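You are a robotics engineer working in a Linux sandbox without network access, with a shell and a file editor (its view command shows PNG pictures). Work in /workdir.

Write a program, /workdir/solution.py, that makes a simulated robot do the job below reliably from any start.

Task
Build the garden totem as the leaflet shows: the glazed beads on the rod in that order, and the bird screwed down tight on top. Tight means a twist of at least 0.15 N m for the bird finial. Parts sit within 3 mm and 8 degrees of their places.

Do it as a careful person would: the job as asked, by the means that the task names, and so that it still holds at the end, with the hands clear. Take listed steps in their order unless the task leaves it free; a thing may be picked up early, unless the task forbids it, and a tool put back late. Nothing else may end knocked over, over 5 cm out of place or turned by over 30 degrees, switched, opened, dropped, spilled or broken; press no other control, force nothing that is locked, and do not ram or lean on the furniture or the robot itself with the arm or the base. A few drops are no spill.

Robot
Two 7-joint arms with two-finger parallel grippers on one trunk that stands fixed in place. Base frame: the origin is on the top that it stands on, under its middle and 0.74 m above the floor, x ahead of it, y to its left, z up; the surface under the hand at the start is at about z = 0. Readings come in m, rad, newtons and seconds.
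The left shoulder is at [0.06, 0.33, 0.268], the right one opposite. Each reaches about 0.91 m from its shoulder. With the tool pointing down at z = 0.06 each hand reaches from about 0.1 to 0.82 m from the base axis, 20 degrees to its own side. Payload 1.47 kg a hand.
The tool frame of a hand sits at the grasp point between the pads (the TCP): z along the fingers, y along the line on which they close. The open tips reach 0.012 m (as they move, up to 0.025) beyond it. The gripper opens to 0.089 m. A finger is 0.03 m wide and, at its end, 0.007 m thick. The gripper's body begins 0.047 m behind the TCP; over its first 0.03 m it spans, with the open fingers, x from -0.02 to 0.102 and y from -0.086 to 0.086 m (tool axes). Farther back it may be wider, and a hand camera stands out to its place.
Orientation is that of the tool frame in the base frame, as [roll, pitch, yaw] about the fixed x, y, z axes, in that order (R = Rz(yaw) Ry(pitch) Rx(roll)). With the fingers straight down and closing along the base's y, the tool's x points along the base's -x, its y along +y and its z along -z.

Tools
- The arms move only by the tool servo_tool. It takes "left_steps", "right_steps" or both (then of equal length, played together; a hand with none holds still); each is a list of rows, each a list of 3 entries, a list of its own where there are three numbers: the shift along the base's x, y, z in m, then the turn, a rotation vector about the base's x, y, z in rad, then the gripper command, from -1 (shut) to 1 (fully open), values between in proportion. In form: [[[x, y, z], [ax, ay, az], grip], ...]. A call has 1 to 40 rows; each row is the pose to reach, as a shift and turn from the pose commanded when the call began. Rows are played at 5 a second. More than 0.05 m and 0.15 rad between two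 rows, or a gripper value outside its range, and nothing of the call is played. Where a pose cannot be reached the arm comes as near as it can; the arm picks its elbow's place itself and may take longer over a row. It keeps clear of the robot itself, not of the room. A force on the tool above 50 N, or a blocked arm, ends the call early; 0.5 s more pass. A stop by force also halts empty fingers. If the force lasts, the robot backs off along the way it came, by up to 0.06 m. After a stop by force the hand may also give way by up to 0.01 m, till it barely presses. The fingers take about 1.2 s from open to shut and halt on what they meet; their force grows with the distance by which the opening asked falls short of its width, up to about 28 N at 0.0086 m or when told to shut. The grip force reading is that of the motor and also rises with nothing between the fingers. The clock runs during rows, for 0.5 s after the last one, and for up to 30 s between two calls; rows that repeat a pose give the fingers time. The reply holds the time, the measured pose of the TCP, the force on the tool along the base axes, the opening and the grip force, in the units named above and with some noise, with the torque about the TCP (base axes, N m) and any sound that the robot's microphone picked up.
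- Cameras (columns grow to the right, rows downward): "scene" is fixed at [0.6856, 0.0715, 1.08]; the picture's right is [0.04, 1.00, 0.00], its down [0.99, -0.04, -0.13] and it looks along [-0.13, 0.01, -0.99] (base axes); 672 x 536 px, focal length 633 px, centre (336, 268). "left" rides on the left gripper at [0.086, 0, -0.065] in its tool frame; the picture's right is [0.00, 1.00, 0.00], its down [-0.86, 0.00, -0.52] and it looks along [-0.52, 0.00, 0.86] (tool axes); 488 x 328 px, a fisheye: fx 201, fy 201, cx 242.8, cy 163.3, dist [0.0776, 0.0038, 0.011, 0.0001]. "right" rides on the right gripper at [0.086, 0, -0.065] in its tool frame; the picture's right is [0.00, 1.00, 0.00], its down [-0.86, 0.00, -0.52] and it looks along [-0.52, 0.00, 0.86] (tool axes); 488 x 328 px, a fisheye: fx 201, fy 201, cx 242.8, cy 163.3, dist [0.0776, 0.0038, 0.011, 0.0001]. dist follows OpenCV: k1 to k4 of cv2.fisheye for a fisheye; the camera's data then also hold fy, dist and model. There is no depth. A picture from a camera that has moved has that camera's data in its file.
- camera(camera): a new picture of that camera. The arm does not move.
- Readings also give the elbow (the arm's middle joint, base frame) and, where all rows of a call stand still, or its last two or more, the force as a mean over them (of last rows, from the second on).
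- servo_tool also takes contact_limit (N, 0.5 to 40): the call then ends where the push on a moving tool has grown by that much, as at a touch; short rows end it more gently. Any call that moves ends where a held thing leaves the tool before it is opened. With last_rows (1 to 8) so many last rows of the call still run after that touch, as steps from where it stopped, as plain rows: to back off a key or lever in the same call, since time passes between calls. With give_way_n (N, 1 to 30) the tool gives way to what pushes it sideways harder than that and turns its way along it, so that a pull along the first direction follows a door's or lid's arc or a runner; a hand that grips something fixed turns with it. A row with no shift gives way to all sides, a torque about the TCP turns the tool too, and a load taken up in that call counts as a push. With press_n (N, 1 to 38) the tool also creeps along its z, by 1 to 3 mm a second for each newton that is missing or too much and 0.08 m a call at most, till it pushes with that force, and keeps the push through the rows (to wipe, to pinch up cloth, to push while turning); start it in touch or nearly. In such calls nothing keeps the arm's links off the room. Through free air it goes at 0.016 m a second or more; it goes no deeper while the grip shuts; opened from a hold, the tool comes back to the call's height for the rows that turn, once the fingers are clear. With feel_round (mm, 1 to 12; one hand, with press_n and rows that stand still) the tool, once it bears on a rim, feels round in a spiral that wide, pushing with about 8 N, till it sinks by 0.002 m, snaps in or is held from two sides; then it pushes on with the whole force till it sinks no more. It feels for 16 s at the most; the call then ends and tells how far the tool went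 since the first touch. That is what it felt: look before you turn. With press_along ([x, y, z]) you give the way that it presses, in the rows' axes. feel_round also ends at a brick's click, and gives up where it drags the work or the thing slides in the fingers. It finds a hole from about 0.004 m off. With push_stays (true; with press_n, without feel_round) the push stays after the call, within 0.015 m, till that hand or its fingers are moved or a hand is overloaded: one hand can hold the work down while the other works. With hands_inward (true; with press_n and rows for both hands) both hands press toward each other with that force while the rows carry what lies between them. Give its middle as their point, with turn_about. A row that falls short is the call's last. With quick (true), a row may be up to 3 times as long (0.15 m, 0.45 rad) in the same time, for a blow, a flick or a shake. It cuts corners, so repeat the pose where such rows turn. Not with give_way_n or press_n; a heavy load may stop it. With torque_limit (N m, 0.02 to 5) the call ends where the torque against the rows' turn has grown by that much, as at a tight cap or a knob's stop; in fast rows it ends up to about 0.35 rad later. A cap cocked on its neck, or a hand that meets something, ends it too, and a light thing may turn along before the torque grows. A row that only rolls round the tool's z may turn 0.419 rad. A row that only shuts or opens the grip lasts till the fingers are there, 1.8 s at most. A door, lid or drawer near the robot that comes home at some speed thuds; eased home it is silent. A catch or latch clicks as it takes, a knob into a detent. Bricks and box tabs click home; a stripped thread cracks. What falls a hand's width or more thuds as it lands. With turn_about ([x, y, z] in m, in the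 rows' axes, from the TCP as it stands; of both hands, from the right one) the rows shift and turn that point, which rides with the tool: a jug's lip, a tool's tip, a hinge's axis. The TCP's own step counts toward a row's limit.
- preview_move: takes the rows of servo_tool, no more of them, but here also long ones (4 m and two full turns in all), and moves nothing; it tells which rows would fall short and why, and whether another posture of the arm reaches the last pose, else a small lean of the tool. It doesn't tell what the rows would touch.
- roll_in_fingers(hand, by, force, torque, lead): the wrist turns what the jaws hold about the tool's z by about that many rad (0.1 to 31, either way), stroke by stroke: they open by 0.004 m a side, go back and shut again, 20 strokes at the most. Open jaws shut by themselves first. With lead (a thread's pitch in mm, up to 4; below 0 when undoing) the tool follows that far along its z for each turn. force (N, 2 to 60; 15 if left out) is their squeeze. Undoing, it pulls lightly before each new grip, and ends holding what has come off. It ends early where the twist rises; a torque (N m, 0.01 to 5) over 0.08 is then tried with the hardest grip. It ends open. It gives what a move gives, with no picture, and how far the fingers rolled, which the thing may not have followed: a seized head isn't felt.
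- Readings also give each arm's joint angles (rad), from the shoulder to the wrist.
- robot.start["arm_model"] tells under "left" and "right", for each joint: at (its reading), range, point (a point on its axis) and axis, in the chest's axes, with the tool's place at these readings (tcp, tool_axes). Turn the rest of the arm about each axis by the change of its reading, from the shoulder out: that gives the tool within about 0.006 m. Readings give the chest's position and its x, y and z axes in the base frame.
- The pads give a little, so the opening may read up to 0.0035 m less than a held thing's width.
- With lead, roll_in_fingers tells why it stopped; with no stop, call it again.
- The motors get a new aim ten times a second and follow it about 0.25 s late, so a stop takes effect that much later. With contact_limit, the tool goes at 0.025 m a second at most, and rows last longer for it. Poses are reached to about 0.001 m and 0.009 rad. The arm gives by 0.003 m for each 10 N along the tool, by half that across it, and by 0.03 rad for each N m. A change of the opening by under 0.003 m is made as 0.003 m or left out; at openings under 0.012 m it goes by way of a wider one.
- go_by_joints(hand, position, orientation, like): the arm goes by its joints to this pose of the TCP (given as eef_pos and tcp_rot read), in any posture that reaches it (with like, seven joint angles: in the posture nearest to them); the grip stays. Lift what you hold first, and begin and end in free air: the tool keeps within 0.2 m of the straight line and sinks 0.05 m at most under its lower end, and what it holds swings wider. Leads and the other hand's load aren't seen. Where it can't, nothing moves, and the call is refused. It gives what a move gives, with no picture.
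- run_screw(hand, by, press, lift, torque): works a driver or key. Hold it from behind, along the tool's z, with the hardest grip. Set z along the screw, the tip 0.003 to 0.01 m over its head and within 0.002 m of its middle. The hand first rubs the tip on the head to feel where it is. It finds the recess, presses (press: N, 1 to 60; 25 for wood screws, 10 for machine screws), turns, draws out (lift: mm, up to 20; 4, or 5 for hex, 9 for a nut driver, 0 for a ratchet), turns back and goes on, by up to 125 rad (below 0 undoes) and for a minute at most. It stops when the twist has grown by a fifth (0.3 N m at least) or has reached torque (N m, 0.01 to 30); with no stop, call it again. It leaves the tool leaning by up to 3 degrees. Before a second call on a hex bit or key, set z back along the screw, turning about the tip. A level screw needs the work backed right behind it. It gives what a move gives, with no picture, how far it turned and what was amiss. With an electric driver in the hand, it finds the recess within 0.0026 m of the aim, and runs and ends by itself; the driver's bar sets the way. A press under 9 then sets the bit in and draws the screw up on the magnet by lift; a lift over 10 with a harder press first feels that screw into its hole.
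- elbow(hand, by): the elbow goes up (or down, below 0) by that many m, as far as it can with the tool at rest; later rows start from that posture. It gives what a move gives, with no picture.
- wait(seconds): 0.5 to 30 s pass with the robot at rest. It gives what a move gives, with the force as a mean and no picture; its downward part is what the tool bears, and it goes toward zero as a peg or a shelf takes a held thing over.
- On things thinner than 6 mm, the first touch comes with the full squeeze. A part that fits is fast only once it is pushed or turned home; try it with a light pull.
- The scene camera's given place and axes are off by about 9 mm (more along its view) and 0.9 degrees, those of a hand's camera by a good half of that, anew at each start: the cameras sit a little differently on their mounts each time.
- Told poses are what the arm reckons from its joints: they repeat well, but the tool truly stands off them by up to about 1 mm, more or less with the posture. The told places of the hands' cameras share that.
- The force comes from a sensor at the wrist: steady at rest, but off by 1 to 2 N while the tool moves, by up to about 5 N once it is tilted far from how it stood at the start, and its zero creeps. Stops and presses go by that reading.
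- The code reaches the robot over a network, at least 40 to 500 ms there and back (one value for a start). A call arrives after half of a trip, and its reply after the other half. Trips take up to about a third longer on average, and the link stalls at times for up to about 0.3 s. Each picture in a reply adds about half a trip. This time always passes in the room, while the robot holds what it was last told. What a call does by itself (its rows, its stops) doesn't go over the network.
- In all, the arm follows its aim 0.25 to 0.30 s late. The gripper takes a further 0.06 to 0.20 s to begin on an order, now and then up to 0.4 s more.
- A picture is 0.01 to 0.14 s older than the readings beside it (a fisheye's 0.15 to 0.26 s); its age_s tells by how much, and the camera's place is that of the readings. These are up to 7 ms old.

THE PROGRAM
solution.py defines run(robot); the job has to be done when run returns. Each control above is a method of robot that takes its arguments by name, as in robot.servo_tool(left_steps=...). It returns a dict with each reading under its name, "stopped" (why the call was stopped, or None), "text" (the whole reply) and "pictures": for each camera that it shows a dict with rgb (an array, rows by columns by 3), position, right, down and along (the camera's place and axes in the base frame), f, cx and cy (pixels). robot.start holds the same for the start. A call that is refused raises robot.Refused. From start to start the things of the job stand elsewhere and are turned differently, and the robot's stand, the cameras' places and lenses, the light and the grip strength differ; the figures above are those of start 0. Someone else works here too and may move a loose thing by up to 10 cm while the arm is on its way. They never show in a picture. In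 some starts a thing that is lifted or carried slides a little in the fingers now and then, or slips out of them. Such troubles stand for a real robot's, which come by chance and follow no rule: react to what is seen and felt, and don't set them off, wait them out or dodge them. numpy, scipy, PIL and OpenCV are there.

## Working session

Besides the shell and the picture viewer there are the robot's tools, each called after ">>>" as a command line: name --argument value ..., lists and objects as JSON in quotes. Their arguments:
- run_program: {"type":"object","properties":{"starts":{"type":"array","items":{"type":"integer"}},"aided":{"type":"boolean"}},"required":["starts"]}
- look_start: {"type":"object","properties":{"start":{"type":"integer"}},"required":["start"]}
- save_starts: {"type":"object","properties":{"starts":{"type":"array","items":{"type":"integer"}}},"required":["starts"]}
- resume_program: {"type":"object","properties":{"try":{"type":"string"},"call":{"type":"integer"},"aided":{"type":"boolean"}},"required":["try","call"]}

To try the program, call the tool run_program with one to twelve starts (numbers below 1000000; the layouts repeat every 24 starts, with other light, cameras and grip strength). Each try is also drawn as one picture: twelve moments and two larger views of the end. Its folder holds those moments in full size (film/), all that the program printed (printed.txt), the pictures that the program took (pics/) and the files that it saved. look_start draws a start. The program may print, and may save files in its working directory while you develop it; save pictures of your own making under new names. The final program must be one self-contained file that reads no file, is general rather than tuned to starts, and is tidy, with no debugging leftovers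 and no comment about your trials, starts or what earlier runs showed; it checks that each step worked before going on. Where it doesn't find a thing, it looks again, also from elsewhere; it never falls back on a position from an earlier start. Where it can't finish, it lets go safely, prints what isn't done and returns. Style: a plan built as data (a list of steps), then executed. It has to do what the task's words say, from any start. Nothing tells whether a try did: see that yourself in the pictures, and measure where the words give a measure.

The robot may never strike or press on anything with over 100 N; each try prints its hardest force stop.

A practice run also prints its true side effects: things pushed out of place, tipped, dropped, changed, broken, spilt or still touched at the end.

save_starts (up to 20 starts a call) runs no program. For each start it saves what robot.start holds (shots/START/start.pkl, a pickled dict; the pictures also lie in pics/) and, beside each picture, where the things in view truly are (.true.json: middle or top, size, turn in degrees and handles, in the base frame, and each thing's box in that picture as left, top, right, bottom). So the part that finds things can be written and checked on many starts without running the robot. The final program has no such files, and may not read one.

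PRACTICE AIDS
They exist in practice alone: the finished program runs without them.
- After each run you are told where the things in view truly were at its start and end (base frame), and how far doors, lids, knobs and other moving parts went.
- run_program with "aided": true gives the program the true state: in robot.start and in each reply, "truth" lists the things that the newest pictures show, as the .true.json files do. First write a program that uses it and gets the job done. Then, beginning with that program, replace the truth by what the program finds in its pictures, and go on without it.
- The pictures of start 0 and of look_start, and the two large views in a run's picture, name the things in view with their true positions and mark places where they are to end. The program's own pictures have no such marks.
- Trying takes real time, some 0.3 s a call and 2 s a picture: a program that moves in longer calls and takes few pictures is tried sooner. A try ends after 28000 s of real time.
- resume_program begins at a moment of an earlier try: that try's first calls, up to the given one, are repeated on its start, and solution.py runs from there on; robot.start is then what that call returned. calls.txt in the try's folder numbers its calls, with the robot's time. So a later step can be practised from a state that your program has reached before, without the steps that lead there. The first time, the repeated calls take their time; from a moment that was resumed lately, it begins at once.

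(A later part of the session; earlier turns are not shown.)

```bash
cd /workdir && cat src/75_grasps.py src/70_scout.py
```

```text
# ---------------------------------------------------------------- ways to hold a part

HOVER = 0.012                       # height over the rod's top from which a part is put on
HEADINGS = np.arange(24) * np.pi / 12
LEANS = np.radians([-90, -75, -60, -45, -30, -15, 0, 15, 26, 33, 40, 50, 60, 75, 90])
PAD_MARGINS = {0.012: 0.0, 0.009: 0.3, 0.0065: 0.7, 0.0047: 1.2, 0.0036: 1.8}      # contact to pad's rim: cost
SOCKET_WIDTH, BODY_WIDTH = 0.029, 0.026


class Grasp:
    """A pose of the tool round a part. Grasps of one `family` differ only in how deep they take the part."""

    def __init__(self, part, tool, width, cost, family):
        self.part, self.tool, self.width, self.cost, self.family = part, tool, width, cost, family
        self.held = tool.inverse() @ part

    def way(self):
        """From above, at right angles to the line on which the fingers close."""
        across = self.tool.R[:, 1]
        return [self.tool.shifted(0.075 * unit(UP - across * across[2])), self.tool]

    def reversed(self):
        """The same pinch with the camera on the other side."""
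        return Grasp(self.part, self.tool @ flat_pose(0, 0, np.pi), self.width, self.cost, ("reversed", self.family))


def pinches(part, point, axes, width, family):
    """Grasps that pinch a point of a part, with the pads' low corners reaching less and less far past it."""
    R = part.R @ axes
    if R[2, 2] > -0.4 or abs(R[2, 1]) > 0.6:
        return []
    low_side = np.clip(-R[2, 0] / 0.25, -1, 1)
    return [Grasp(part, Pose(part.outward(point) - R @ [low_side * (PAD - margin), 0, finger_tip(width) - margin], R),
                  width, cost + 3 * R[2, 1] ** 2 + 1 + R[2, 2], family) for margin, cost in PAD_MARGINS.items()]


def spins(name, pose):
    """All poses that a bead looks the same in, beginning with its y axis level."""
    level = unit(np.cross(UP, pose.axis)) if abs(pose.axis[2]) < 0.9999 else pose.R[:, 1]
    R = np.column_stack([np.cross(level, pose.axis), level, pose.axis])
    flips = [R] if SHAPES[name].waist else [R, R @ turn([0, np.pi, 0])]
    return [Pose(pose.p, flip @ turn(heading * UP)) for flip in flips for heading in HEADINGS]


def waist_grasps(name, pose):
    shape = SHAPES[name]
    return [grasp for k, part in enumerate(spins(name, pose)) for lean in LEANS
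            for grasp in pinches(part, shape.waist * UP, leaning(0, lean), 2 * shape.radius, (k, lean))]


def end_grasps(name, pose):
    """Grasps by the two ends, for a part that lies on its side."""
    point, width = ([-0.009, 0, -0.006], 0.042) if name == "bird" else ([0, 0, 0], SHAPES[name].height)
    return [grasp for flip in (-1, 1) for heading in HEADINGS
            for grasp in pinches(pose, point, turn(heading * UP) @ turn([flip * np.pi / 2, 0, 0]), width,
                                 ("ends", flip, heading))]


def socket_grasps(pose, pitches=(0.0, 0.3, 0.6)):
    """Grasps of the lying bird by its socket, the camera at the socket's end; a pitch leans the hand off the body."""
    grasps = []
    for roll in HEADINGS:
        for pitch in pitches:
            R = pose.R @ turn(roll * UP) @ leaning(0, np.pi / 2 + pitch)
            for margin, cost in ((0.009, 0.0), (0.006, 0.8), (0.0035, 1.6)):
                contact = [-0.009 + 0.002 * pitch, 0, finger_tip(SOCKET_WIDTH) - margin + 0.003 * pitch]
                tool = Pose(pose.outward([0, 0, -0.0205]) - R @ contact, R)
                if R[2, 2] < -0.6:
                    grasps.append(Grasp(pose, tool, SOCKET_WIDTH, cost + 3 * abs(pitch) + 6 * R[2, 1] ** 2, (roll, pitch)))
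    return grasps


def body_grasps(pose):
    """The two grasps of the bird from over its back, in which it is screwed on."""
    return [Grasp(pose, pose @ Pose((finger_tip(BODY_WIDTH) - 0.009) * UP, leaning(heading, 0)), BODY_WIDTH, 0.0, heading)
            for heading in (0, np.pi)]


def all_grasps(name, pose):
    """Every way to hold a part, whatever can be done with it then."""
    if name != "bird":
        return waist_grasps(name, pose) + end_grasps(name, pose)
    by_socket = socket_grasps(pose, (-0.45, -0.25, 0.0, 0.3, 0.6))
    return by_socket + [grasp.reversed() for grasp in by_socket] + body_grasps(pose) + end_grasps(name, pose)


def tool_arrays(poses):
    return np.array([pose.p for pose in poses]), np.array([pose.R for pose in poses])


def clear_grasps(arm, name, grasps):
    """The best grasp of each family at which the hand touches nothing else."""
    best = {}
    for width in {grasp.width for grasp in grasps}:
        alike = [grasp for grasp in grasps if grasp.width == width]
        ground, others = arm.hand_room(*tool_arrays([grasp.tool for grasp in alike]), [width, width + 2 * SLACK], name)
        for grasp, below, beside in zip(alike, ground, others):
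            grasp.cost += 300 * max(0.004 - below, 0) + 120 * max(0.015 - beside, 0)
            if below > 1.2 * MM and beside > 0 and grasp.cost < best.get(grasp.family, (np.inf,))[0]:
                best[grasp.family] = grasp.cost, grasp
    return [grasp for _, grasp in best.values()]


def passes_rod(arm, name, held, width):
    """Whether a bead that is held like this can go down to its seat with the hand clear of the rod and the stack."""
    room = arm.room
    seat = room.seat(name)
    tool = Pose(seat) @ held.inverse()
    rod = tool.inward(seat + np.linspace(0, ROD_TOP - seat[2], 40)[:, None] * UP)
    hand = tool.outward(np.vstack([HAND_POINTS, finger_points(width), finger_points(width + 2 * SLACK)]))
    return tool.axis[2] < 0.15 and palm_gap(rod).min() > ROD_RADIUS + 3 * MM and room.totem_gap(hand).min() > 0.7 * MM


def over_rod(room, name, height=HOVER):
    return room.foot.p + UP * (ROD_TOP + SHAPES[name].height / 2 + height)


def rod_ways(arm, name, held, width):
    """Ways onto the rod from all sides: a place to look from, over the rod, at the seat, and away; with costs."""
    room, ways = arm.room, []
    for heading in HEADINGS:
        hover, seated = (Pose(p, turn(heading * UP)) @ held.inverse() for p in (over_rod(room, name), room.seat(name)))
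        back = 0.025 * UP - 0.08 * (hover.R @ GAZE) * [1, 1, 0]
        ways.append([hover.shifted(back), hover, seated, seated.backed(0.08)])
    beside = np.minimum(*(arm.hand_room(*tool_arrays([way[k] for way in ways]), [width + 2 * SLACK], name)[1]
                          for k in (2, 3)))
    return ways, np.where(beside > 0.005, 100 * np.maximum(0.03 - beside, 0), np.inf)


def reaches_rod(arm):
    """Whether an arm can set the bird on the rod."""
    ways, extra = rod_ways(arm, "bird", body_grasps(Pose([0, 0, 0]))[0].held, BODY_WIDTH)
    return bool(np.isfinite(arm.best_postures(ways)[0] + extra).any())


def threading_grasps(arm, name, pose):
    """The grasps of a bead in which this arm can also put it on the rod."""
    grasps, passing, costs = [], {}, {}
    for grasp in waist_grasps(name, pose):
        key = (grasp.family[1], *np.round(grasp.held.p, 3))
        if key not in passing:
            passing[key] = passes_rod(arm, name, grasp.held, grasp.width)
        if passing[key]:
            grasps.append(grasp)
    grasps = clear_grasps(arm, name, grasps)
    for grasp in grasps:
        lean = grasp.family[1]
        if lean not in costs:
            ways, extra = rod_ways(arm, name, grasp.held, grasp.width)
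            costs[lean] = (arm.best_postures(ways)[0] + extra).min()
        grasp.cost += 0.5 * costs[lean]
    return grasps


def resting_ways(arm, lay):
    """Ways to put the held part down on a free spot of the board, upright if it can be, else as it lay; with costs."""
    room, name, shape = arm.room, arm.load, SHAPES[arm.load]
    spots = room.board.outward(grid(np.arange(-0.24, 0.25, 0.04), [-0.09, -0.03, 0.03, 0.09], [BOARD[2]]))
    free = np.minimum.reduce([room.parts_gap(spots + 0.015 * UP), room.totem_gap(spots), room.leaflet_gap(spots) - 0.06])
    stretch = np.abs([np.linalg.norm((spots - a.chain.shoulder)[:, :2], axis=1) - 0.44 for a in (arm, arm.other)])
    spot_costs = 60 * np.maximum(0.09 - free, 0) + np.dot([20, 60], np.maximum(stretch - 0.14, 0)) + stretch.sum(0)
    ways, costs = [], []
    for R, cost in ((np.eye(3), 0.0), (lay.R, 4.0)):
        tool = Pose(shape.depth(R) * UP, R) @ arm.held.inverse()
        lift = max(1.5 * MM - tool.outward(np.vstack([HAND_POINTS, finger_points(arm.width)]))[:, 2].min(), 0)
        for k in np.argsort(spot_costs)[:12]:
            for heading in HEADINGS[::2]:
                down = Pose(spots[k] + lift * UP, turn(heading * UP)) @ tool
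                ways.append([down.shifted(0.075 * UP), down])
                costs.append(cost + spot_costs[k] + 700 * lift)
    ground, others = arm.hand_room(*tool_arrays([way[1] for way in ways]), [arm.width + 2 * SLACK], name)
    return ways, np.where((ground > 0) & (others > 0.01), costs, np.inf)


def taking_ways(bird):
    """Ways to take the bird from the other hand: two poses to look at it from, then the grasp."""
    return [[(grasp.tool @ flat_pose(0, 0, roll)).backed(0.11), grasp.tool.backed(0.11), grasp.tool]
            for grasp in body_grasps(bird) for roll in (-1.1, 1.1)]


def way_room(arm, ways):
    """Least distance of the hand from the things of the room at the poses of each way."""
    return np.min([arm.hand_room(*tool_arrays(poses), [0.05], "bird") for poses in zip(*ways)], axis=(0, 1))


def meeting_postures(giver):
    """Postures of the giver in which the other hand can take the bird by its body; with costs."""
    taker, room, random = giver.other, giver.room, giver.random
    gives, takes = [], []
    while len(gives) < 500:
        place = room.board.outward(random.uniform([-0.3, -0.1, 0.13], [0.3, 0.1, 0.26]))
        toward = place - giver.chain.shoulder
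        heading = np.arctan2(toward[1], toward[0]) + random.uniform(-1.5, 1.5)
        give = Pose(place, leaning(heading, random.uniform(0.3, 1.5)) @ turn(random.uniform(-0.5, 0.5) * UP))
        if room.totem_gap(place[None])[0] > 0.09:
            takes.append(taking_ways(give @ giver.held)[len(gives) % 4])
            gives.append([give, give.backed(0.12)])
    give_costs, postures = giver.best_postures(gives)
    near = np.minimum.reduce([giver.free_room(postures), way_room(giver, gives), way_room(taker, takes)])
    costs = give_costs + taker.best_postures(takes)[0] + [8 * way[0].p[2] for way in gives]
    return postures, np.where(near > TRAVEL_ROOM, costs, np.inf)


def steadying_ways(arm, gap):
    """Ways to set both finger tips on the foot's top, out of the sweep of the hand that turns the bird; with costs."""
    room, ways = arm.room, []
    for heading in HEADINGS:
        for lean in (-1.0, -1.15, -1.3):
            R = leaning(heading, lean)
            tips = room.foot.p + (FOOT_RIM + 0.012) * UP - 0.042 * unit(R[:, 2] * [1, 1, 0])
            over = Pose(tips - R @ [-PAD, 0, finger_tip(gap)], R)
            ways.append([over.backed(0.08).shifted(0.02 * UP), over])
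    costs, postures = arm.best_postures(ways)
    totem, others = arm.hand_room(*tool_arrays([way[1] for way in ways]), [gap])
    sweep = (cylinder_gap(arm.balls(postures)[2] - room.foot.p, 0.14, 0.27, 0.5) - LINK_BALLS[:, 4]).min(1)
    costs += 100 * np.maximum(0.03 - others, 0)
    return ways, postures, np.where((totem > 0.008) & (others > 0.008) & (sweep > 0.04), costs, np.inf)


# ---------------------------------------------------------------- looking about

class Scout:
    """Keeps the room's places true to what the cameras show."""

    def __init__(self, robot, room, arms):
        self.robot, self.room, self.arms = robot, room, arms
        self.scene = Camera(robot, "scene")

    def arms_for(self, place):
        """Both arms, the one that is better placed for a point first."""
        return sorted(self.arms, key=lambda arm: abs(np.linalg.norm((place - arm.chain.shoulder)[:2]) - 0.42))

    def look(self, arm, target, distance, slant, unlike=()):
        """A picture of a target, about `slant` off the plumb line, from another side than the views in `unlike`."""
        arm.other.park()
        lean = slant - angle_between(GAZE, UP)
        headings, steeper, farther = grid(np.arange(16) * np.pi / 8, [-0.5, -0.25, 0, 0.25], [0, 0.4]).T
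        turns = np.array([leaning(heading, lean + more) for heading, more in zip(headings, steeper)])
        eyes = target - distance * (1 + farther[:, None]) * (turns @ GAZE)
        costs, postures = arm.best_postures([[Pose(eye - R @ EYE, R)] for eye, R in zip(eyes, turns)])
        costs += 2 * np.abs(steeper) + 3 * farther
        if np.linalg.norm((target - self.room.foot.p)[:2]) > FOOT_RADIUS:
            costs += 4 * self.room.hidden(eyes, target + 0.01 * UP, 0.0) + self.room.hidden(eyes, target, 0.02)
        for view in unlike:
            costs += 5 * np.maximum(unit(eyes - target) @ unit(view.pose.p - target) - 0.5, 0)
        costs[arm.free_room(postures) < TRAVEL_ROOM] = np.inf
        arm.travel(postures, costs)
        return arm.view()

    def find_bench(self):
        """Find the board, the leaflet and the foot roughly. The robot stands on the bench's deep side."""
        room, cameras = self.room, [self.scene] + [arm.camera for arm in self.arms]
        views = [View(self.robot.start["pictures"][camera.name], camera) for camera in cameras]
        for again in range(3):
            if again:
                for arm in self.arms:
                    arm.shift(0.06 * UP)
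                views += [camera.view() for camera in cameras]
            board, board_seen = find_rim("board", views, flat_pose(0.5, 0, 0), (0.25, 0.35, np.pi / 2), 0.035, 0.012)
            room.board = board @ flat_pose(0, 0, np.pi * (board.inward([0, 0, 0])[1] > 0))
            room.leaflet, leaflet_seen = find_rim("leaflet", views, room.board @ flat_pose(0, -0.3, 0),
                                                  (0.15, 0.08, 0.3), 0.02, 0.012)
            if self.find_foot(views) and board_seen > 0.6 and leaflet_seen > 0.3:
                break
        else:
            raise Trouble("the board, the foot or the leaflet is not to be seen")
        room.back = max(-BENCH[0, 1], *(0.085 - room.board.inward(arm.chain.shoulder)[1] for arm in self.arms))
        self.note_parts(views)
        for arm in self.arms:
            if arm.pose.p[2] < 0.3:
                arm.shift((0.3 - arm.pose.p[2]) * UP)

    def find_foot(self, views):
        foot, seen = find_rim("foot", views, self.room.board, (0.25, 0.12, 0), 0.02, 0.012)
        if seen > 0.4:
            self.room.foot = Pose(foot.p)
        return seen > 0.4

    def note_parts(self, views):
        """Note the loose parts that are new in the views, or gone from their places and seen elsewhere."""
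        room = self.room
        for name in set(SHAPES) - set(room.stack) - {arm.load for arm in self.arms}:
            if name in room.loose:
                points = room.loose[name].p + 0.012 * CIRCLE
                clear = [view for view in views
                         if view.shows(view.pixels(points)).all() and not room.hidden(view.pose.p, points[0])]
                if not clear or any(view.finds(SHAPES[name].glaze, points).mean() > 0.3 for view in clear):
                    continue
            places = likely_places(name, views, room)
            if places:
                room.loose[name] = Pose(places[0])

    def calibrate(self, arm):
        """Learn where a hand's camera truly sits, from looks at the foot and the beads round it."""
        room, views = self.room, []
        for distance, slant in ((0.36, 0.55), (0.24, 0.8), (0.42, 0.3), (0.22, 0.9), (0.3, 0.7)):
            try:
                views.append(self.look(arm, room.foot.p + 0.04 * UP, distance, slant, views))
            except OutOfReach:
                continue
        if len(views) < 3 or not self.find_foot(views):
            raise Trouble(f"the {arm.name} camera gets too few looks at the foot")
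        marks = fit_mount(arm.camera, views, [(FOOT, room.foot)], (16, 10, 6, 4))
        room.foot = marks[0][1]
        self.note_parts(views)
        for name in (name for name in room.loose if name != "bird"):
            fit = standing_fit(name, views, crossing(name, views, room.loose[name].p, room), room)
            if fit.quality > 0.4 and room.support(fit.pose.p, fit.shape.radius) is not None:
                marks.append((fit.shape, fit.pose))
        room.foot = arm.camera.foot = fit_mount(arm.camera, views, marks, (4, 3, 2.5))[0][1]
        if Fit(FOOT, room.foot, views, [MM, MM, 0, 0, 0, 0], (2.5,)).quality < 0.5:
            raise Trouble(f"the {arm.name} camera's pictures do not agree")
        return views

    def survey(self):
        """Calibrate both hand cameras, and find the board and the leaflet exactly."""
        room = self.room
        for arm in sorted(self.arms, key=lambda arm: np.linalg.norm(arm.pose.p - room.foot.p)):
            arm.park()
        self.note_parts([self.scene.view()])
        views = [view for arm in self.arms for view in self.calibrate(arm)]
        room.board = find_rim("board", views, room.board, (0.04, 0.02, 0.04), 0.01, 0.004)[0]
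        room.leaflet = find_rim("leaflet", views, room.leaflet, (0.04, 0.03, 0.06), 0.012, 0.005)[0]
        room.leaflet_doubt = 0.01

    def look_by_any(self, target, distance, slant, unlike=()):
        for arm in self.arms_for(target):
            try:
                return self.look(arm, target, distance, slant, unlike)
            except OutOfReach:
                continue

    def search(self, name):
        """Places to try for a part: where it was seen last, then what ever more looks over the bench show."""
        room = self.room
        if name in room.loose:
            yield room.loose[name].p
        for arm in self.arms:
            arm.park()
        yield from likely_places(name, [self.scene.view()], room)[:2]
        for x, y in ((-0.2, 0), (0.2, 0), (-0.45, 0), (0.45, 0), (0, -0.12), (-0.4, -0.35), (0.4, -0.35), (0, -0.5)):
            view = self.look_by_any(room.board.outward([x, y, 0]), 0.4, 0.4)
            if view:
                yield from likely_places(name, [view], room)[:2]

    def examine(self, name, place):
        """The pose of a part near a place, from close looks; also brings its neighbours up to date."""
        room, views, unseen = self.room, [], 0
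        while len(views) < 4 and unseen < 2:
            view = self.look_by_any(place, 0.19, 0.85, views[-2:])
            if view is None:
                break
            views.append(view)
            self.note_parts([view])
            near = [p for p in likely_places(name, [view], room) if np.linalg.norm(p - place) < 0.15]
            place, unseen = near[0] if near else place, unseen + (not near)
            fit = resting_fit(name, views[-2:], place, room) if len(views) > 1 else None
            if fit and fit.worst > 0.4:
                for other, pose in room.loose.items():
                    if other != name and np.linalg.norm(pose.p - place) < 0.17:
                        beside = resting_fit(other, views[-2:], pose.p, room)
                        room.loose[other] = beside.pose if beside.worst > 0.3 else pose
                return fit.pose

    def locate(self, name):
        for place in self.search(name):
            pose = self.examine(name, place)
            if pose:
                self.room.loose[name] = pose
                return pose
        raise Trouble(f"the {name} is nowhere to be seen")

    def sight_foot(self, view):
        """Bring the foot's place up to date by a view; tells whether the view shows it well enough."""
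        fit, camera = Fit(FOOT, self.room.foot, [view], [0.004, 0.004, 0, 0, 0, 0], (8, 4, 2.5)), view.camera
        if fit.quality > 0.4:
            moved = np.linalg.norm(fit.pose.p - camera.foot.p) > 0.003
            self.room.foot = camera.foot = camera.foot.toward(fit.pose, 1.0 if moved else 0.4)
        return fit.quality > 0.4

    def seek_foot(self, arm):
        """Look for the foot with one arm's camera, from one side after the other."""
        views = []
        for _ in range(3):
            views.append(self.look(arm, self.room.foot.p + 0.04 * UP, 0.34, 0.6, views))
            if self.sight_foot(views[-1]) or (self.find_foot(views[-1:]) and self.sight_foot(views[-1])):
                return
        raise Trouble("the foot is not to be seen")

    def on_rod(self, name, views):
        """The fit of a part at its seat on the rod, if the views show it about there."""
        seat, bird = self.room.seat(name), name == "bird"
        guesses = [Pose(seat + 0.004 * UP, turn(k * np.pi / 6 * UP)) for k in range(12)] if bird else [Pose(seat)]
        fit = max((Fit(SHAPES[name], guess, views, [2 * MM, 2 * MM, 0.005, 0.02, 0.02, 0.3 * bird], (10, 5, 2.5))
                   for guess in guesses), key=lambda fit: fit.quality)
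        if fit.quality > 0.3 and np.linalg.norm((fit.pose.p - seat)[:2]) < 0.006:
            return fit

    def side_views(self, name, count):
        """Pictures of a part's seat on the rod, from different sides."""
        views = []
        for _ in range(count):
            view = self.look_by_any(self.room.seat(name), 0.22, 1.1, views)
            if view is None:
                raise Trouble("there is no way to look at the totem")
            self.sight_foot(view)
            views.append(view)
        return views
```

```bash
cd /workdir && cat src/60_arm.py
```

```text
# ---------------------------------------------------------------- one arm

OPEN = 0.0888
PAD = 0.015              # half width of a finger
SLACK = 0.007            # room beside each open finger
TRAVEL_ROOM = 0.02
EYE, GAZE = np.array([0.086, 0, -0.065]), unit([-0.517, 0, 0.856])      # the hand camera, in tool axes


def finger_tip(gap):
    """How far the finger tips reach beyond the TCP at an opening."""
    return np.sqrt(0.055 ** 2 - (gap / 2 - 0.009) ** 2) - 0.030


def finger_points(gap):
    """Points on both fingers, in tool axes."""
    tip, across = finger_tip(gap), [-PAD, 0.0, PAD]
    one = np.vstack([grid(across, [0, 0.007], [0]), grid(across[::2], [0, 0.008], [-0.014]),
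                     grid(across[::2], [0, 0.014], [-0.024]), grid(across[::2], [0.02], [-0.04]),
                     grid(across, [0.034], [-0.058])]) + [0, gap / 2, tip]
    return np.vstack([one, one * [1, -1, 1]])


def palm_gap(points):
    """Distance from points in tool axes to the hand's body, its camera and the block on its back."""
    return np.minimum.reduce([box_gap(points, [-0.02, -0.07, -0.1], [0.02, 0.07, -0.047]),
                              box_gap(points, [0.02, -0.02, -0.1], [0.118, 0.02, -0.052]),
                              box_gap(points, [-0.056, -0.017, -0.113], [0.0, 0.017, -0.077]),
                              box_gap(points, [-0.0375, -0.04, -0.3], [0.0375, 0.04, -0.1])])


HAND_POINTS = np.vstack([grid([-0.02, 0.02], [-0.05, -0.025, 0, 0.025, 0.05], [-0.047, -0.077]),
                         grid([-0.02, 0.02], [-0.07, 0.07], [-0.075]),
                         grid([-0.0375, 0.0375], [-0.02, 0, 0.02], [-0.105, -0.15]),
                         grid([0.0], [-0.055, 0.055], [-0.145]),
                         grid([-0.056], [-0.017, 0.017], [-0.077, -0.113]),
                         grid([0.05], [-0.02, 0.02], [-0.075]),
                         grid([0.074, 0.106], [-0.023, 0, 0.023], [-0.048]),
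                         grid([0.123], [-0.023, 0, 0.023], [-0.085])])
# Balls that cover the links: from joint point, to joint point, share of the way, offset along the link's hinge, radius.
LINK_BALLS = np.array([(0, 2, 0.0, 0.068, 0.058), (0, 2, 0.2, 0.068, 0.058), (0, 2, 0.4, 0.05, 0.06),
                       (0, 2, 0.45, 0, 0.06), (0, 2, 0.75, 0, 0.06), (3, 4, 0.0, 0.04, 0.062), (3, 4, 0.0, -0.04, 0.062),
                       (3, 4, 0.25, 0, 0.09), (3, 4, 0.5, 0, 0.085), (3, 4, 0.75, 0, 0.09), (3, 4, 1.0, 0, 0.085),
                       (5, 6, 0.5, 0, 0.07), (5, 6, 1.0, 0, 0.05)])
POST_RADIUS, COLUMN_RADIUS = 0.08, 0.068


class Arm:
    """Motion of one arm, with checks of its way against the room and the robot itself."""

    def __init__(self, robot, name, room, readings):
        self.robot, self.name, self.room, self.readings = robot, name, room, readings
        self.chain = Chain(robot.start["arm_model"][name], np.array(robot.start["chest position"]))
        self.camera = Camera(robot, name)
        self.other = None
        self.grip = 1.0
        self.load = self.held = None        # the name of the part in the fingers, and its pose in tool axes
        self.width = OPEN                   # the width of that part between the fingers
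        self.way_out = []                   # poses that lead from a tight place back into free air
        self.parked = False
        self.random = np.random.default_rng(0)

    def reading(self, key):
        return np.array(self.readings[f"{self.name}_{key}"])

    @property
    def q(self):
        return self.reading("joint angles")

    @property
    def pose(self):
        return Pose(self.reading("eef_pos"), Rotation.from_euler("xyz", self.reading("tcp_rot")).as_matrix())

    @property
    def gap(self):
        return float(self.reading("finger_gap"))

    @property
    def holds(self):
        return self.load is not None and self.gap > 0.6 * self.width

    def check_hold(self):
        if not self.holds:
            raise Trouble(f"the {self.load} has slipped out of the fingers")

    def call(self, tool, **arguments):
        """Work one of the robot's controls; tells why the call was stopped, if it was."""
        self.parked = False
        reply = getattr(self.robot, tool)(**arguments)
        self.readings.update(reply)
        return reply["stopped"]

    # ---- checking postures and ways

    def balls(self, q):
        """Tool places and axes, and the middles of the link balls."""
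        p, R, points, axes = self.chain.forward(q)
        first, last = LINK_BALLS[:, :2].astype(int).T
        a, b, side = points[:, first], points[:, last], axes[:, np.maximum(first, 1)] * self.chain.axes[0, 2]
        return p, R, a + LINK_BALLS[:, 2, None] * (b - a) + LINK_BALLS[:, 3, None] * side

    def column_gap(self, points):
        return cylinder_gap(points - self.chain.shoulder * [1, 1, 0], COLUMN_RADIUS, 0, 0.32)

    def body_gap(self, points):
        """Distance to the robot's post and the other arm."""
        p, R, balls = self.other.balls(self.other.q[None])
        centres = np.vstack([balls[0], Pose(p[0], R[0]).outward([[0, 0, -0.04], [0.06, 0, -0.09]])])
        radii = np.r_[LINK_BALLS[:, 4], 0.09, 0.06]
        gap = (np.linalg.norm(points[..., None, :] - centres, axis=-1) - radii).min(-1)
        return np.minimum.reduce([gap, cylinder_gap(points, POST_RADIUS, 0, 1), self.other.column_gap(points)])

    def link_room(self, q):
        """Least distance of the links from everything else."""
        balls, room, radii = self.balls(q)[2], self.room, LINK_BALLS[:, 4]
        gap = np.minimum.reduce([balls[..., 2] - PARTS_TOP + 0.02, room.totem_gap(balls), room.furniture_gap(balls),
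                                 self.body_gap(balls) + 0.02]) - radii
        return np.minimum(gap.min(1), (self.column_gap(balls[:, -3:]) - radii[-3:] + 0.02).min(1))

    def hand_room(self, p, R, gaps, skip=None):
        """Least distance of the hand from the ground and totem, and from everything else."""
        local = np.vstack([HAND_POINTS] + [finger_points(gap) for gap in gaps])
        points, room = p[:, None] + local @ R.transpose(0, 2, 1), self.room
        others = np.minimum.reduce([room.parts_gap(points, skip), room.furniture_gap(points), self.column_gap(points)])
        return np.minimum(room.ground_gap(points), room.totem_gap(points)).min(1), others.min(1)

    def free_room(self, q):
        """Least distance of the whole arm, with what it holds, from everything else and from the layer of parts."""
        p, R, _ = self.balls(q)
        room, local = self.room, np.vstack([HAND_POINTS, finger_points(self.gap)])
        points = p[:, None] + local @ R.transpose(0, 2, 1)
        rod = room.foot.p + np.arange(0.06, ROD_TOP, 0.02)[:, None] * UP
        hand = p[:, None] + np.array([[0, 0, -0.03], [0.06, 0, -0.09]]) @ R.transpose(0, 2, 1)
        gaps = [points[..., 2] - PARTS_TOP, room.totem_gap(points), room.furniture_gap(points), self.column_gap(points),
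                palm_gap((rod - p[:, None]) @ R), self.body_gap(hand) - 0.07, room.totem_gap(p[:, None]) - self.gap / 2]
        if self.load:
            held = (p + R @ self.held.p)[:, None]
            gaps += [gap - SHAPES[self.load].bound
                     for gap in (held[..., 2] - PARTS_TOP, room.totem_gap(held), room.furniture_gap(held))]
        return np.minimum.reduce([self.link_room(q)] + [gap.min(1) for gap in gaps])

    def turret_range(self):
        """How far the first joint can turn either way before the shoulder comes near the furniture."""
        turns = np.linspace(self.chain.low[0], self.chain.high[0], 120)
        q = np.tile(self.q, (len(turns) + 1, 1))
        q[1:, 0] = turns
        gap = self.room.furniture_gap(self.balls(q)[2][:, 0]) - LINK_BALLS[0, 4]
        blocked = turns[gap[1:] < min(1.3 * TRAVEL_ROOM, gap[0])]
        return (blocked[blocked < q[0, 0]].max(initial=turns[0]) + 0.05,
                blocked[blocked > q[0, 0]].min(initial=turns[-1]) - 0.05)

    def best_postures(self, ways):
        """For each way (tool poses joined by straight lines) the best first posture and its cost."""
        costs, postures = np.full(len(ways), np.inf), np.zeros((len(ways), 7))
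        if not ways:
            return costs, postures
        first, owner = self.chain.postures([way[0] for way in ways], self.q, self.turret_range())
        if not len(first):
            return costs, postures
        q, good = first, np.ones(len(first), bool)
        spare, room, moved = self.chain.spare(q), self.link_room(q), np.zeros(len(q))
        good &= room > 0.5 * TRAVEL_ROOM
        for k in range(1, len(ways[0])):
            for share in (0.33, 0.67, 1.0):
                poses = [way[k - 1].toward(way[k], share) for way in ways]
                after, reached = self.chain.follow(q, np.array([pose.p for pose in poses])[owner],
                                                   np.array([pose.R for pose in poses])[owner], 4)
                moved += np.abs(after - q).max(1)
                q, good = after, good & reached
                spare, room = np.minimum(spare, self.chain.spare(q)), np.minimum(room, self.link_room(q))
        cost = (0.15 * np.linalg.norm(first - self.q, axis=1) + 0.6 * moved
                + 4 * np.maximum(0.5 - spare, 0) + 25 * np.maximum(0.05 - room, 0))
        cost[~good | (spare < 0.1) | (room < 0.005)] = np.inf
        for k in np.argsort(-cost):
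            costs[owner[k]], postures[owner[k]] = cost[k], first[k]
        return costs, postures

    def legs_clear(self, starts, ends, ease):
        """Which moves by joints stay clear, and close enough to the straight line for the robot to accept them."""
        share = np.linspace(0, 1, 24)
        q = starts[:, None] + share[:, None] * (ends - starts)[:, None]
        p = self.chain.forward(q.reshape(-1, 7))[0].reshape(len(q), -1, 3)
        line = p[:, :1] + share[:, None] * (p[:, -1:] - p[:, :1])
        good = (np.linalg.norm(p - line, axis=-1).max(1) < 0.17)
        good &= p[..., 2].min(1) > np.minimum(p[:, 0, 2], p[:, -1, 2]) - 0.04
        if good.any():
            room = self.free_room(q[good].reshape(-1, 7)).reshape(good.sum(), -1)
            gone = np.linalg.norm(p[good][:, :, None] - ease[0], axis=-1)
            good[good] = (room >= np.minimum(TRAVEL_ROOM, (ease[1] + 0.15 * gone).min(-1))).all(1)
        return good

    def stopovers(self, ends, count):
        """Free postures scattered about the way between two postures, mostly higher up."""
        random = self.random
        share = np.clip(random.uniform(-0.25, 1.25, (count, 1)), 0, 1)
        scatter = random.uniform(0, 1, (count, 1))
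        q = ends[0] + share * (ends[1] - ends[0]) + scatter * random.normal(0, 0.4, (count, 7))
        q = np.clip(q, self.chain.low + 0.15, self.chain.high - 0.15)
        first, last = self.chain.forward(ends)[0]
        p = first + share * (last - first) + scatter * random.normal(0, 0.12, (count, 3)) * [1, 1, 0]
        p[:, 2] += random.uniform(0, 1, count) * np.maximum(0.45 - p[:, 2], 0.08)
        q, reached = self.chain.follow(q, p, self.chain.forward(q)[1], 10, self.turret_range())
        q = q[reached & (self.chain.spare(q) > 0.1)]
        return q[self.free_room(q) > 1.2 * TRAVEL_ROOM]

    def route(self, goal):
        """Postures that lead from the present one to the goal through free air, if there are any."""
        ends = np.array([self.q, goal])
        ease = self.chain.forward(ends)[0], self.free_room(ends) - 4 * MM
        if self.legs_clear(ends[:1], ends[1:], ease)[0]:
            return [goal]
        for count in (30, 120, 400):
            nodes = np.vstack([ends, self.stopovers(ends, count)])
            lengths = 1 + np.linalg.norm(nodes[:, None] - nodes, axis=-1) ** 1.3
            clear = np.zeros(lengths.shape, bool)
            a, b = np.repeat([0, 1], len(nodes)), np.tile(np.arange(len(nodes)), 2)
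            for _ in range(count):
                clear[a, b] = clear[b, a] = good = self.legs_clear(nodes[a], nodes[b], ease)
                lengths[a[~good], b[~good]] = lengths[b[~good], a[~good]] = np.inf
                way, before = [0], dijkstra(lengths, indices=1, return_predecessors=True)[1]
                while before[way[-1]] >= 0:
                    way.append(before[way[-1]])
                if way[-1] != 1:
                    break
                a, b = np.array(way[:-1]), np.array(way[1:])
                a, b = a[~clear[a, b]], b[~clear[a, b]]
                if not len(a):
                    return list(nodes[way[1:]])
        return None

    # ---- moving

    def go(self, q, halvings=2):
        """Go by joints to a posture. A move that the robot refuses is made in halves, at last as a straight line."""
        p, R, _, _ = self.chain.forward(q[None])
        try:
            stopped = self.call("go_by_joints", hand=self.name, position=p[0].tolist(),
                                orientation=roll_pitch_yaw(R[0]).tolist(), like=q.tolist())
        except self.robot.Refused:
            if halvings:
                self.go((self.q + q) / 2, halvings - 1)
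                return self.go(q, halvings - 1)
            stopped = self.slide(Pose(p[0], R[0]))
        if stopped:
            raise Trouble(f"the {self.name} arm was {stopped}")

    def travel(self, postures, costs):
        """Go by joints to the cheapest of some postures that there is a way to; tells which one it was."""
        costs, route = np.array(costs, float), None
        for _ in range(4):
            if route is None and np.isfinite(costs).any():
                k = int(np.argmin(costs))
                route = self.route(postures[k])
                costs += 3 * (np.linalg.norm((postures - postures[k])[:, :6], axis=1) < 1.2)
                costs[k] = np.inf
        if route is None:
            raise OutOfReach(f"the {self.name} arm finds no clear way")
        for q in route:
            self.go(q)
        return k

    def begin(self, ways, extra_costs=0.0):
        """Go to the beginning of the best of some ways; gives that way."""
        costs, postures = self.best_postures(ways)
        return ways[self.travel(postures, costs + extra_costs)]

    def park(self):
        """Go where the arm is out of the other's way and off the parts."""
        if self.parked:
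            return
        around = self.chain.shoulder * [1, 1, 0] + 0.38 * UP
        poses = [Pose(around + radius * out, leaning(np.arctan2(out[1], out[0]) + heading, 0))
                 for out in CIRCLE[CIRCLE[:, 0] > -0.1] for radius in (0.3, 0.4) for heading in (-0.8, 0.8, -2.2, 2.2)]
        costs, postures = self.best_postures([[pose] for pose in poses])
        places = self.room.board.inward([pose.p for pose in poses])
        costs += 25 * np.maximum(0.33 - box_gap(places, -BOARD - UP, BOARD + UP), 0)
        costs += 25 * np.maximum(0.5 - np.linalg.norm(places[:, :2], axis=1), 0)
        costs[(self.free_room(postures) < TRAVEL_ROOM) | (places[:, 1] < 0.16 - self.room.back)] = np.inf
        self.travel(postures, costs)
        self.parked = True

    def play(self, rows, **limits):
        return self.call("servo_tool", **{f"{self.name}_steps": rows}, **limits)

    def slide(self, *poses, step=0.025, rest=2, **limits):
        """Move the tool in straight lines through the poses."""
        start = last = self.pose
        rows = []
        for pose in poses:
            count = max(np.linalg.norm(pose.p - last.p) / step,
                        np.linalg.norm(turn_vector(pose.R @ last.R.T)) / 0.12, 1)
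            for share in np.linspace(0, 1, int(np.ceil(count - 1e-6)) + 1)[1:]:
                between = last.toward(pose, share)
                rows.append([(between.p - start.p).tolist(), turn_vector(between.R @ start.R.T).tolist(), self.grip])
            last = pose
        return self.play(rows + rows[-1:] * rest, **limits)

    def shift(self, by, **options):
        return self.slide(self.pose.shifted(by), **options)

    def ease(self, pose):
        """Move slowly to a pose that should be reached without a touch."""
        stopped = self.slide(pose, contact_limit=8)
        if stopped:
            raise Trouble(f"the {self.name} hand was {stopped}")

    def settle(self, *poses):
        """Move through poses, and once more to the last if the tool has missed it by more than its usual play."""
        self.slide(*poses)
        if np.linalg.norm(poses[-1].p - self.pose.p) > 0.9 * MM:
            self.slide(poses[-1])

    def side_push(self, idle):
        """The level part of the force on the tool, beyond the reading `idle`; nothing if it is too faint to tell."""
        push = (self.reading("contact_force") - idle) * [1, 1, 0]
        return push * (np.linalg.norm(push) > 0.45)

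    def feel_down(self, level, idle, step, limit):
        """Give way to the push from the side, then go down to a level or till the force has grown by the limit."""
        push = self.side_push(idle)
        aside = self.pose.shifted(unit(push) * min(0.5 + 0.4 * np.linalg.norm(push), 2) * MM)
        return self.slide(aside, aside.shifted((level - aside.p[2]) * UP), step=step, contact_limit=limit)

    def rest(self, rows=2):
        self.play([[[0, 0, 0], [0, 0, 0], self.grip]] * rows)

    def set_gap(self, gap):
        self.grip = float(np.clip(2 * gap / OPEN - 1, -1, 1))
        self.rest(3)

    def roll(self, angle, sink=0.0, **limits):
        """Turn the tool about its own z while it sinks."""
        axis = self.pose.axis
        shares = np.linspace(0, 1, int(abs(angle) / 0.4) + 2)[1:]
        rows = [[(share * sink * axis).tolist(), (share * angle * axis).tolist(), self.grip] for share in shares]
        return self.play(rows + rows[-1:] * 2, **limits)

    def withdraw(self):
        """Leave a tight place by the way noted on going in. Fingers that carry nothing open first."""
        way, self.way_out = self.way_out, []
        if way and not self.load:
            self.set_gap(self.width + 2 * SLACK)
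        if way and all(self.slide(*way, contact_limit=15) for _ in range(3)):
            raise Trouble(f"the {self.name} hand was stopped on its way out")

    def let_go(self, *way_out):
        self.load, self.way_out = None, list(way_out)
        self.withdraw()

    def view(self):
        """A picture from the hand's camera, once the arm has come to rest."""
        self.rest()
        return self.camera.view()
```

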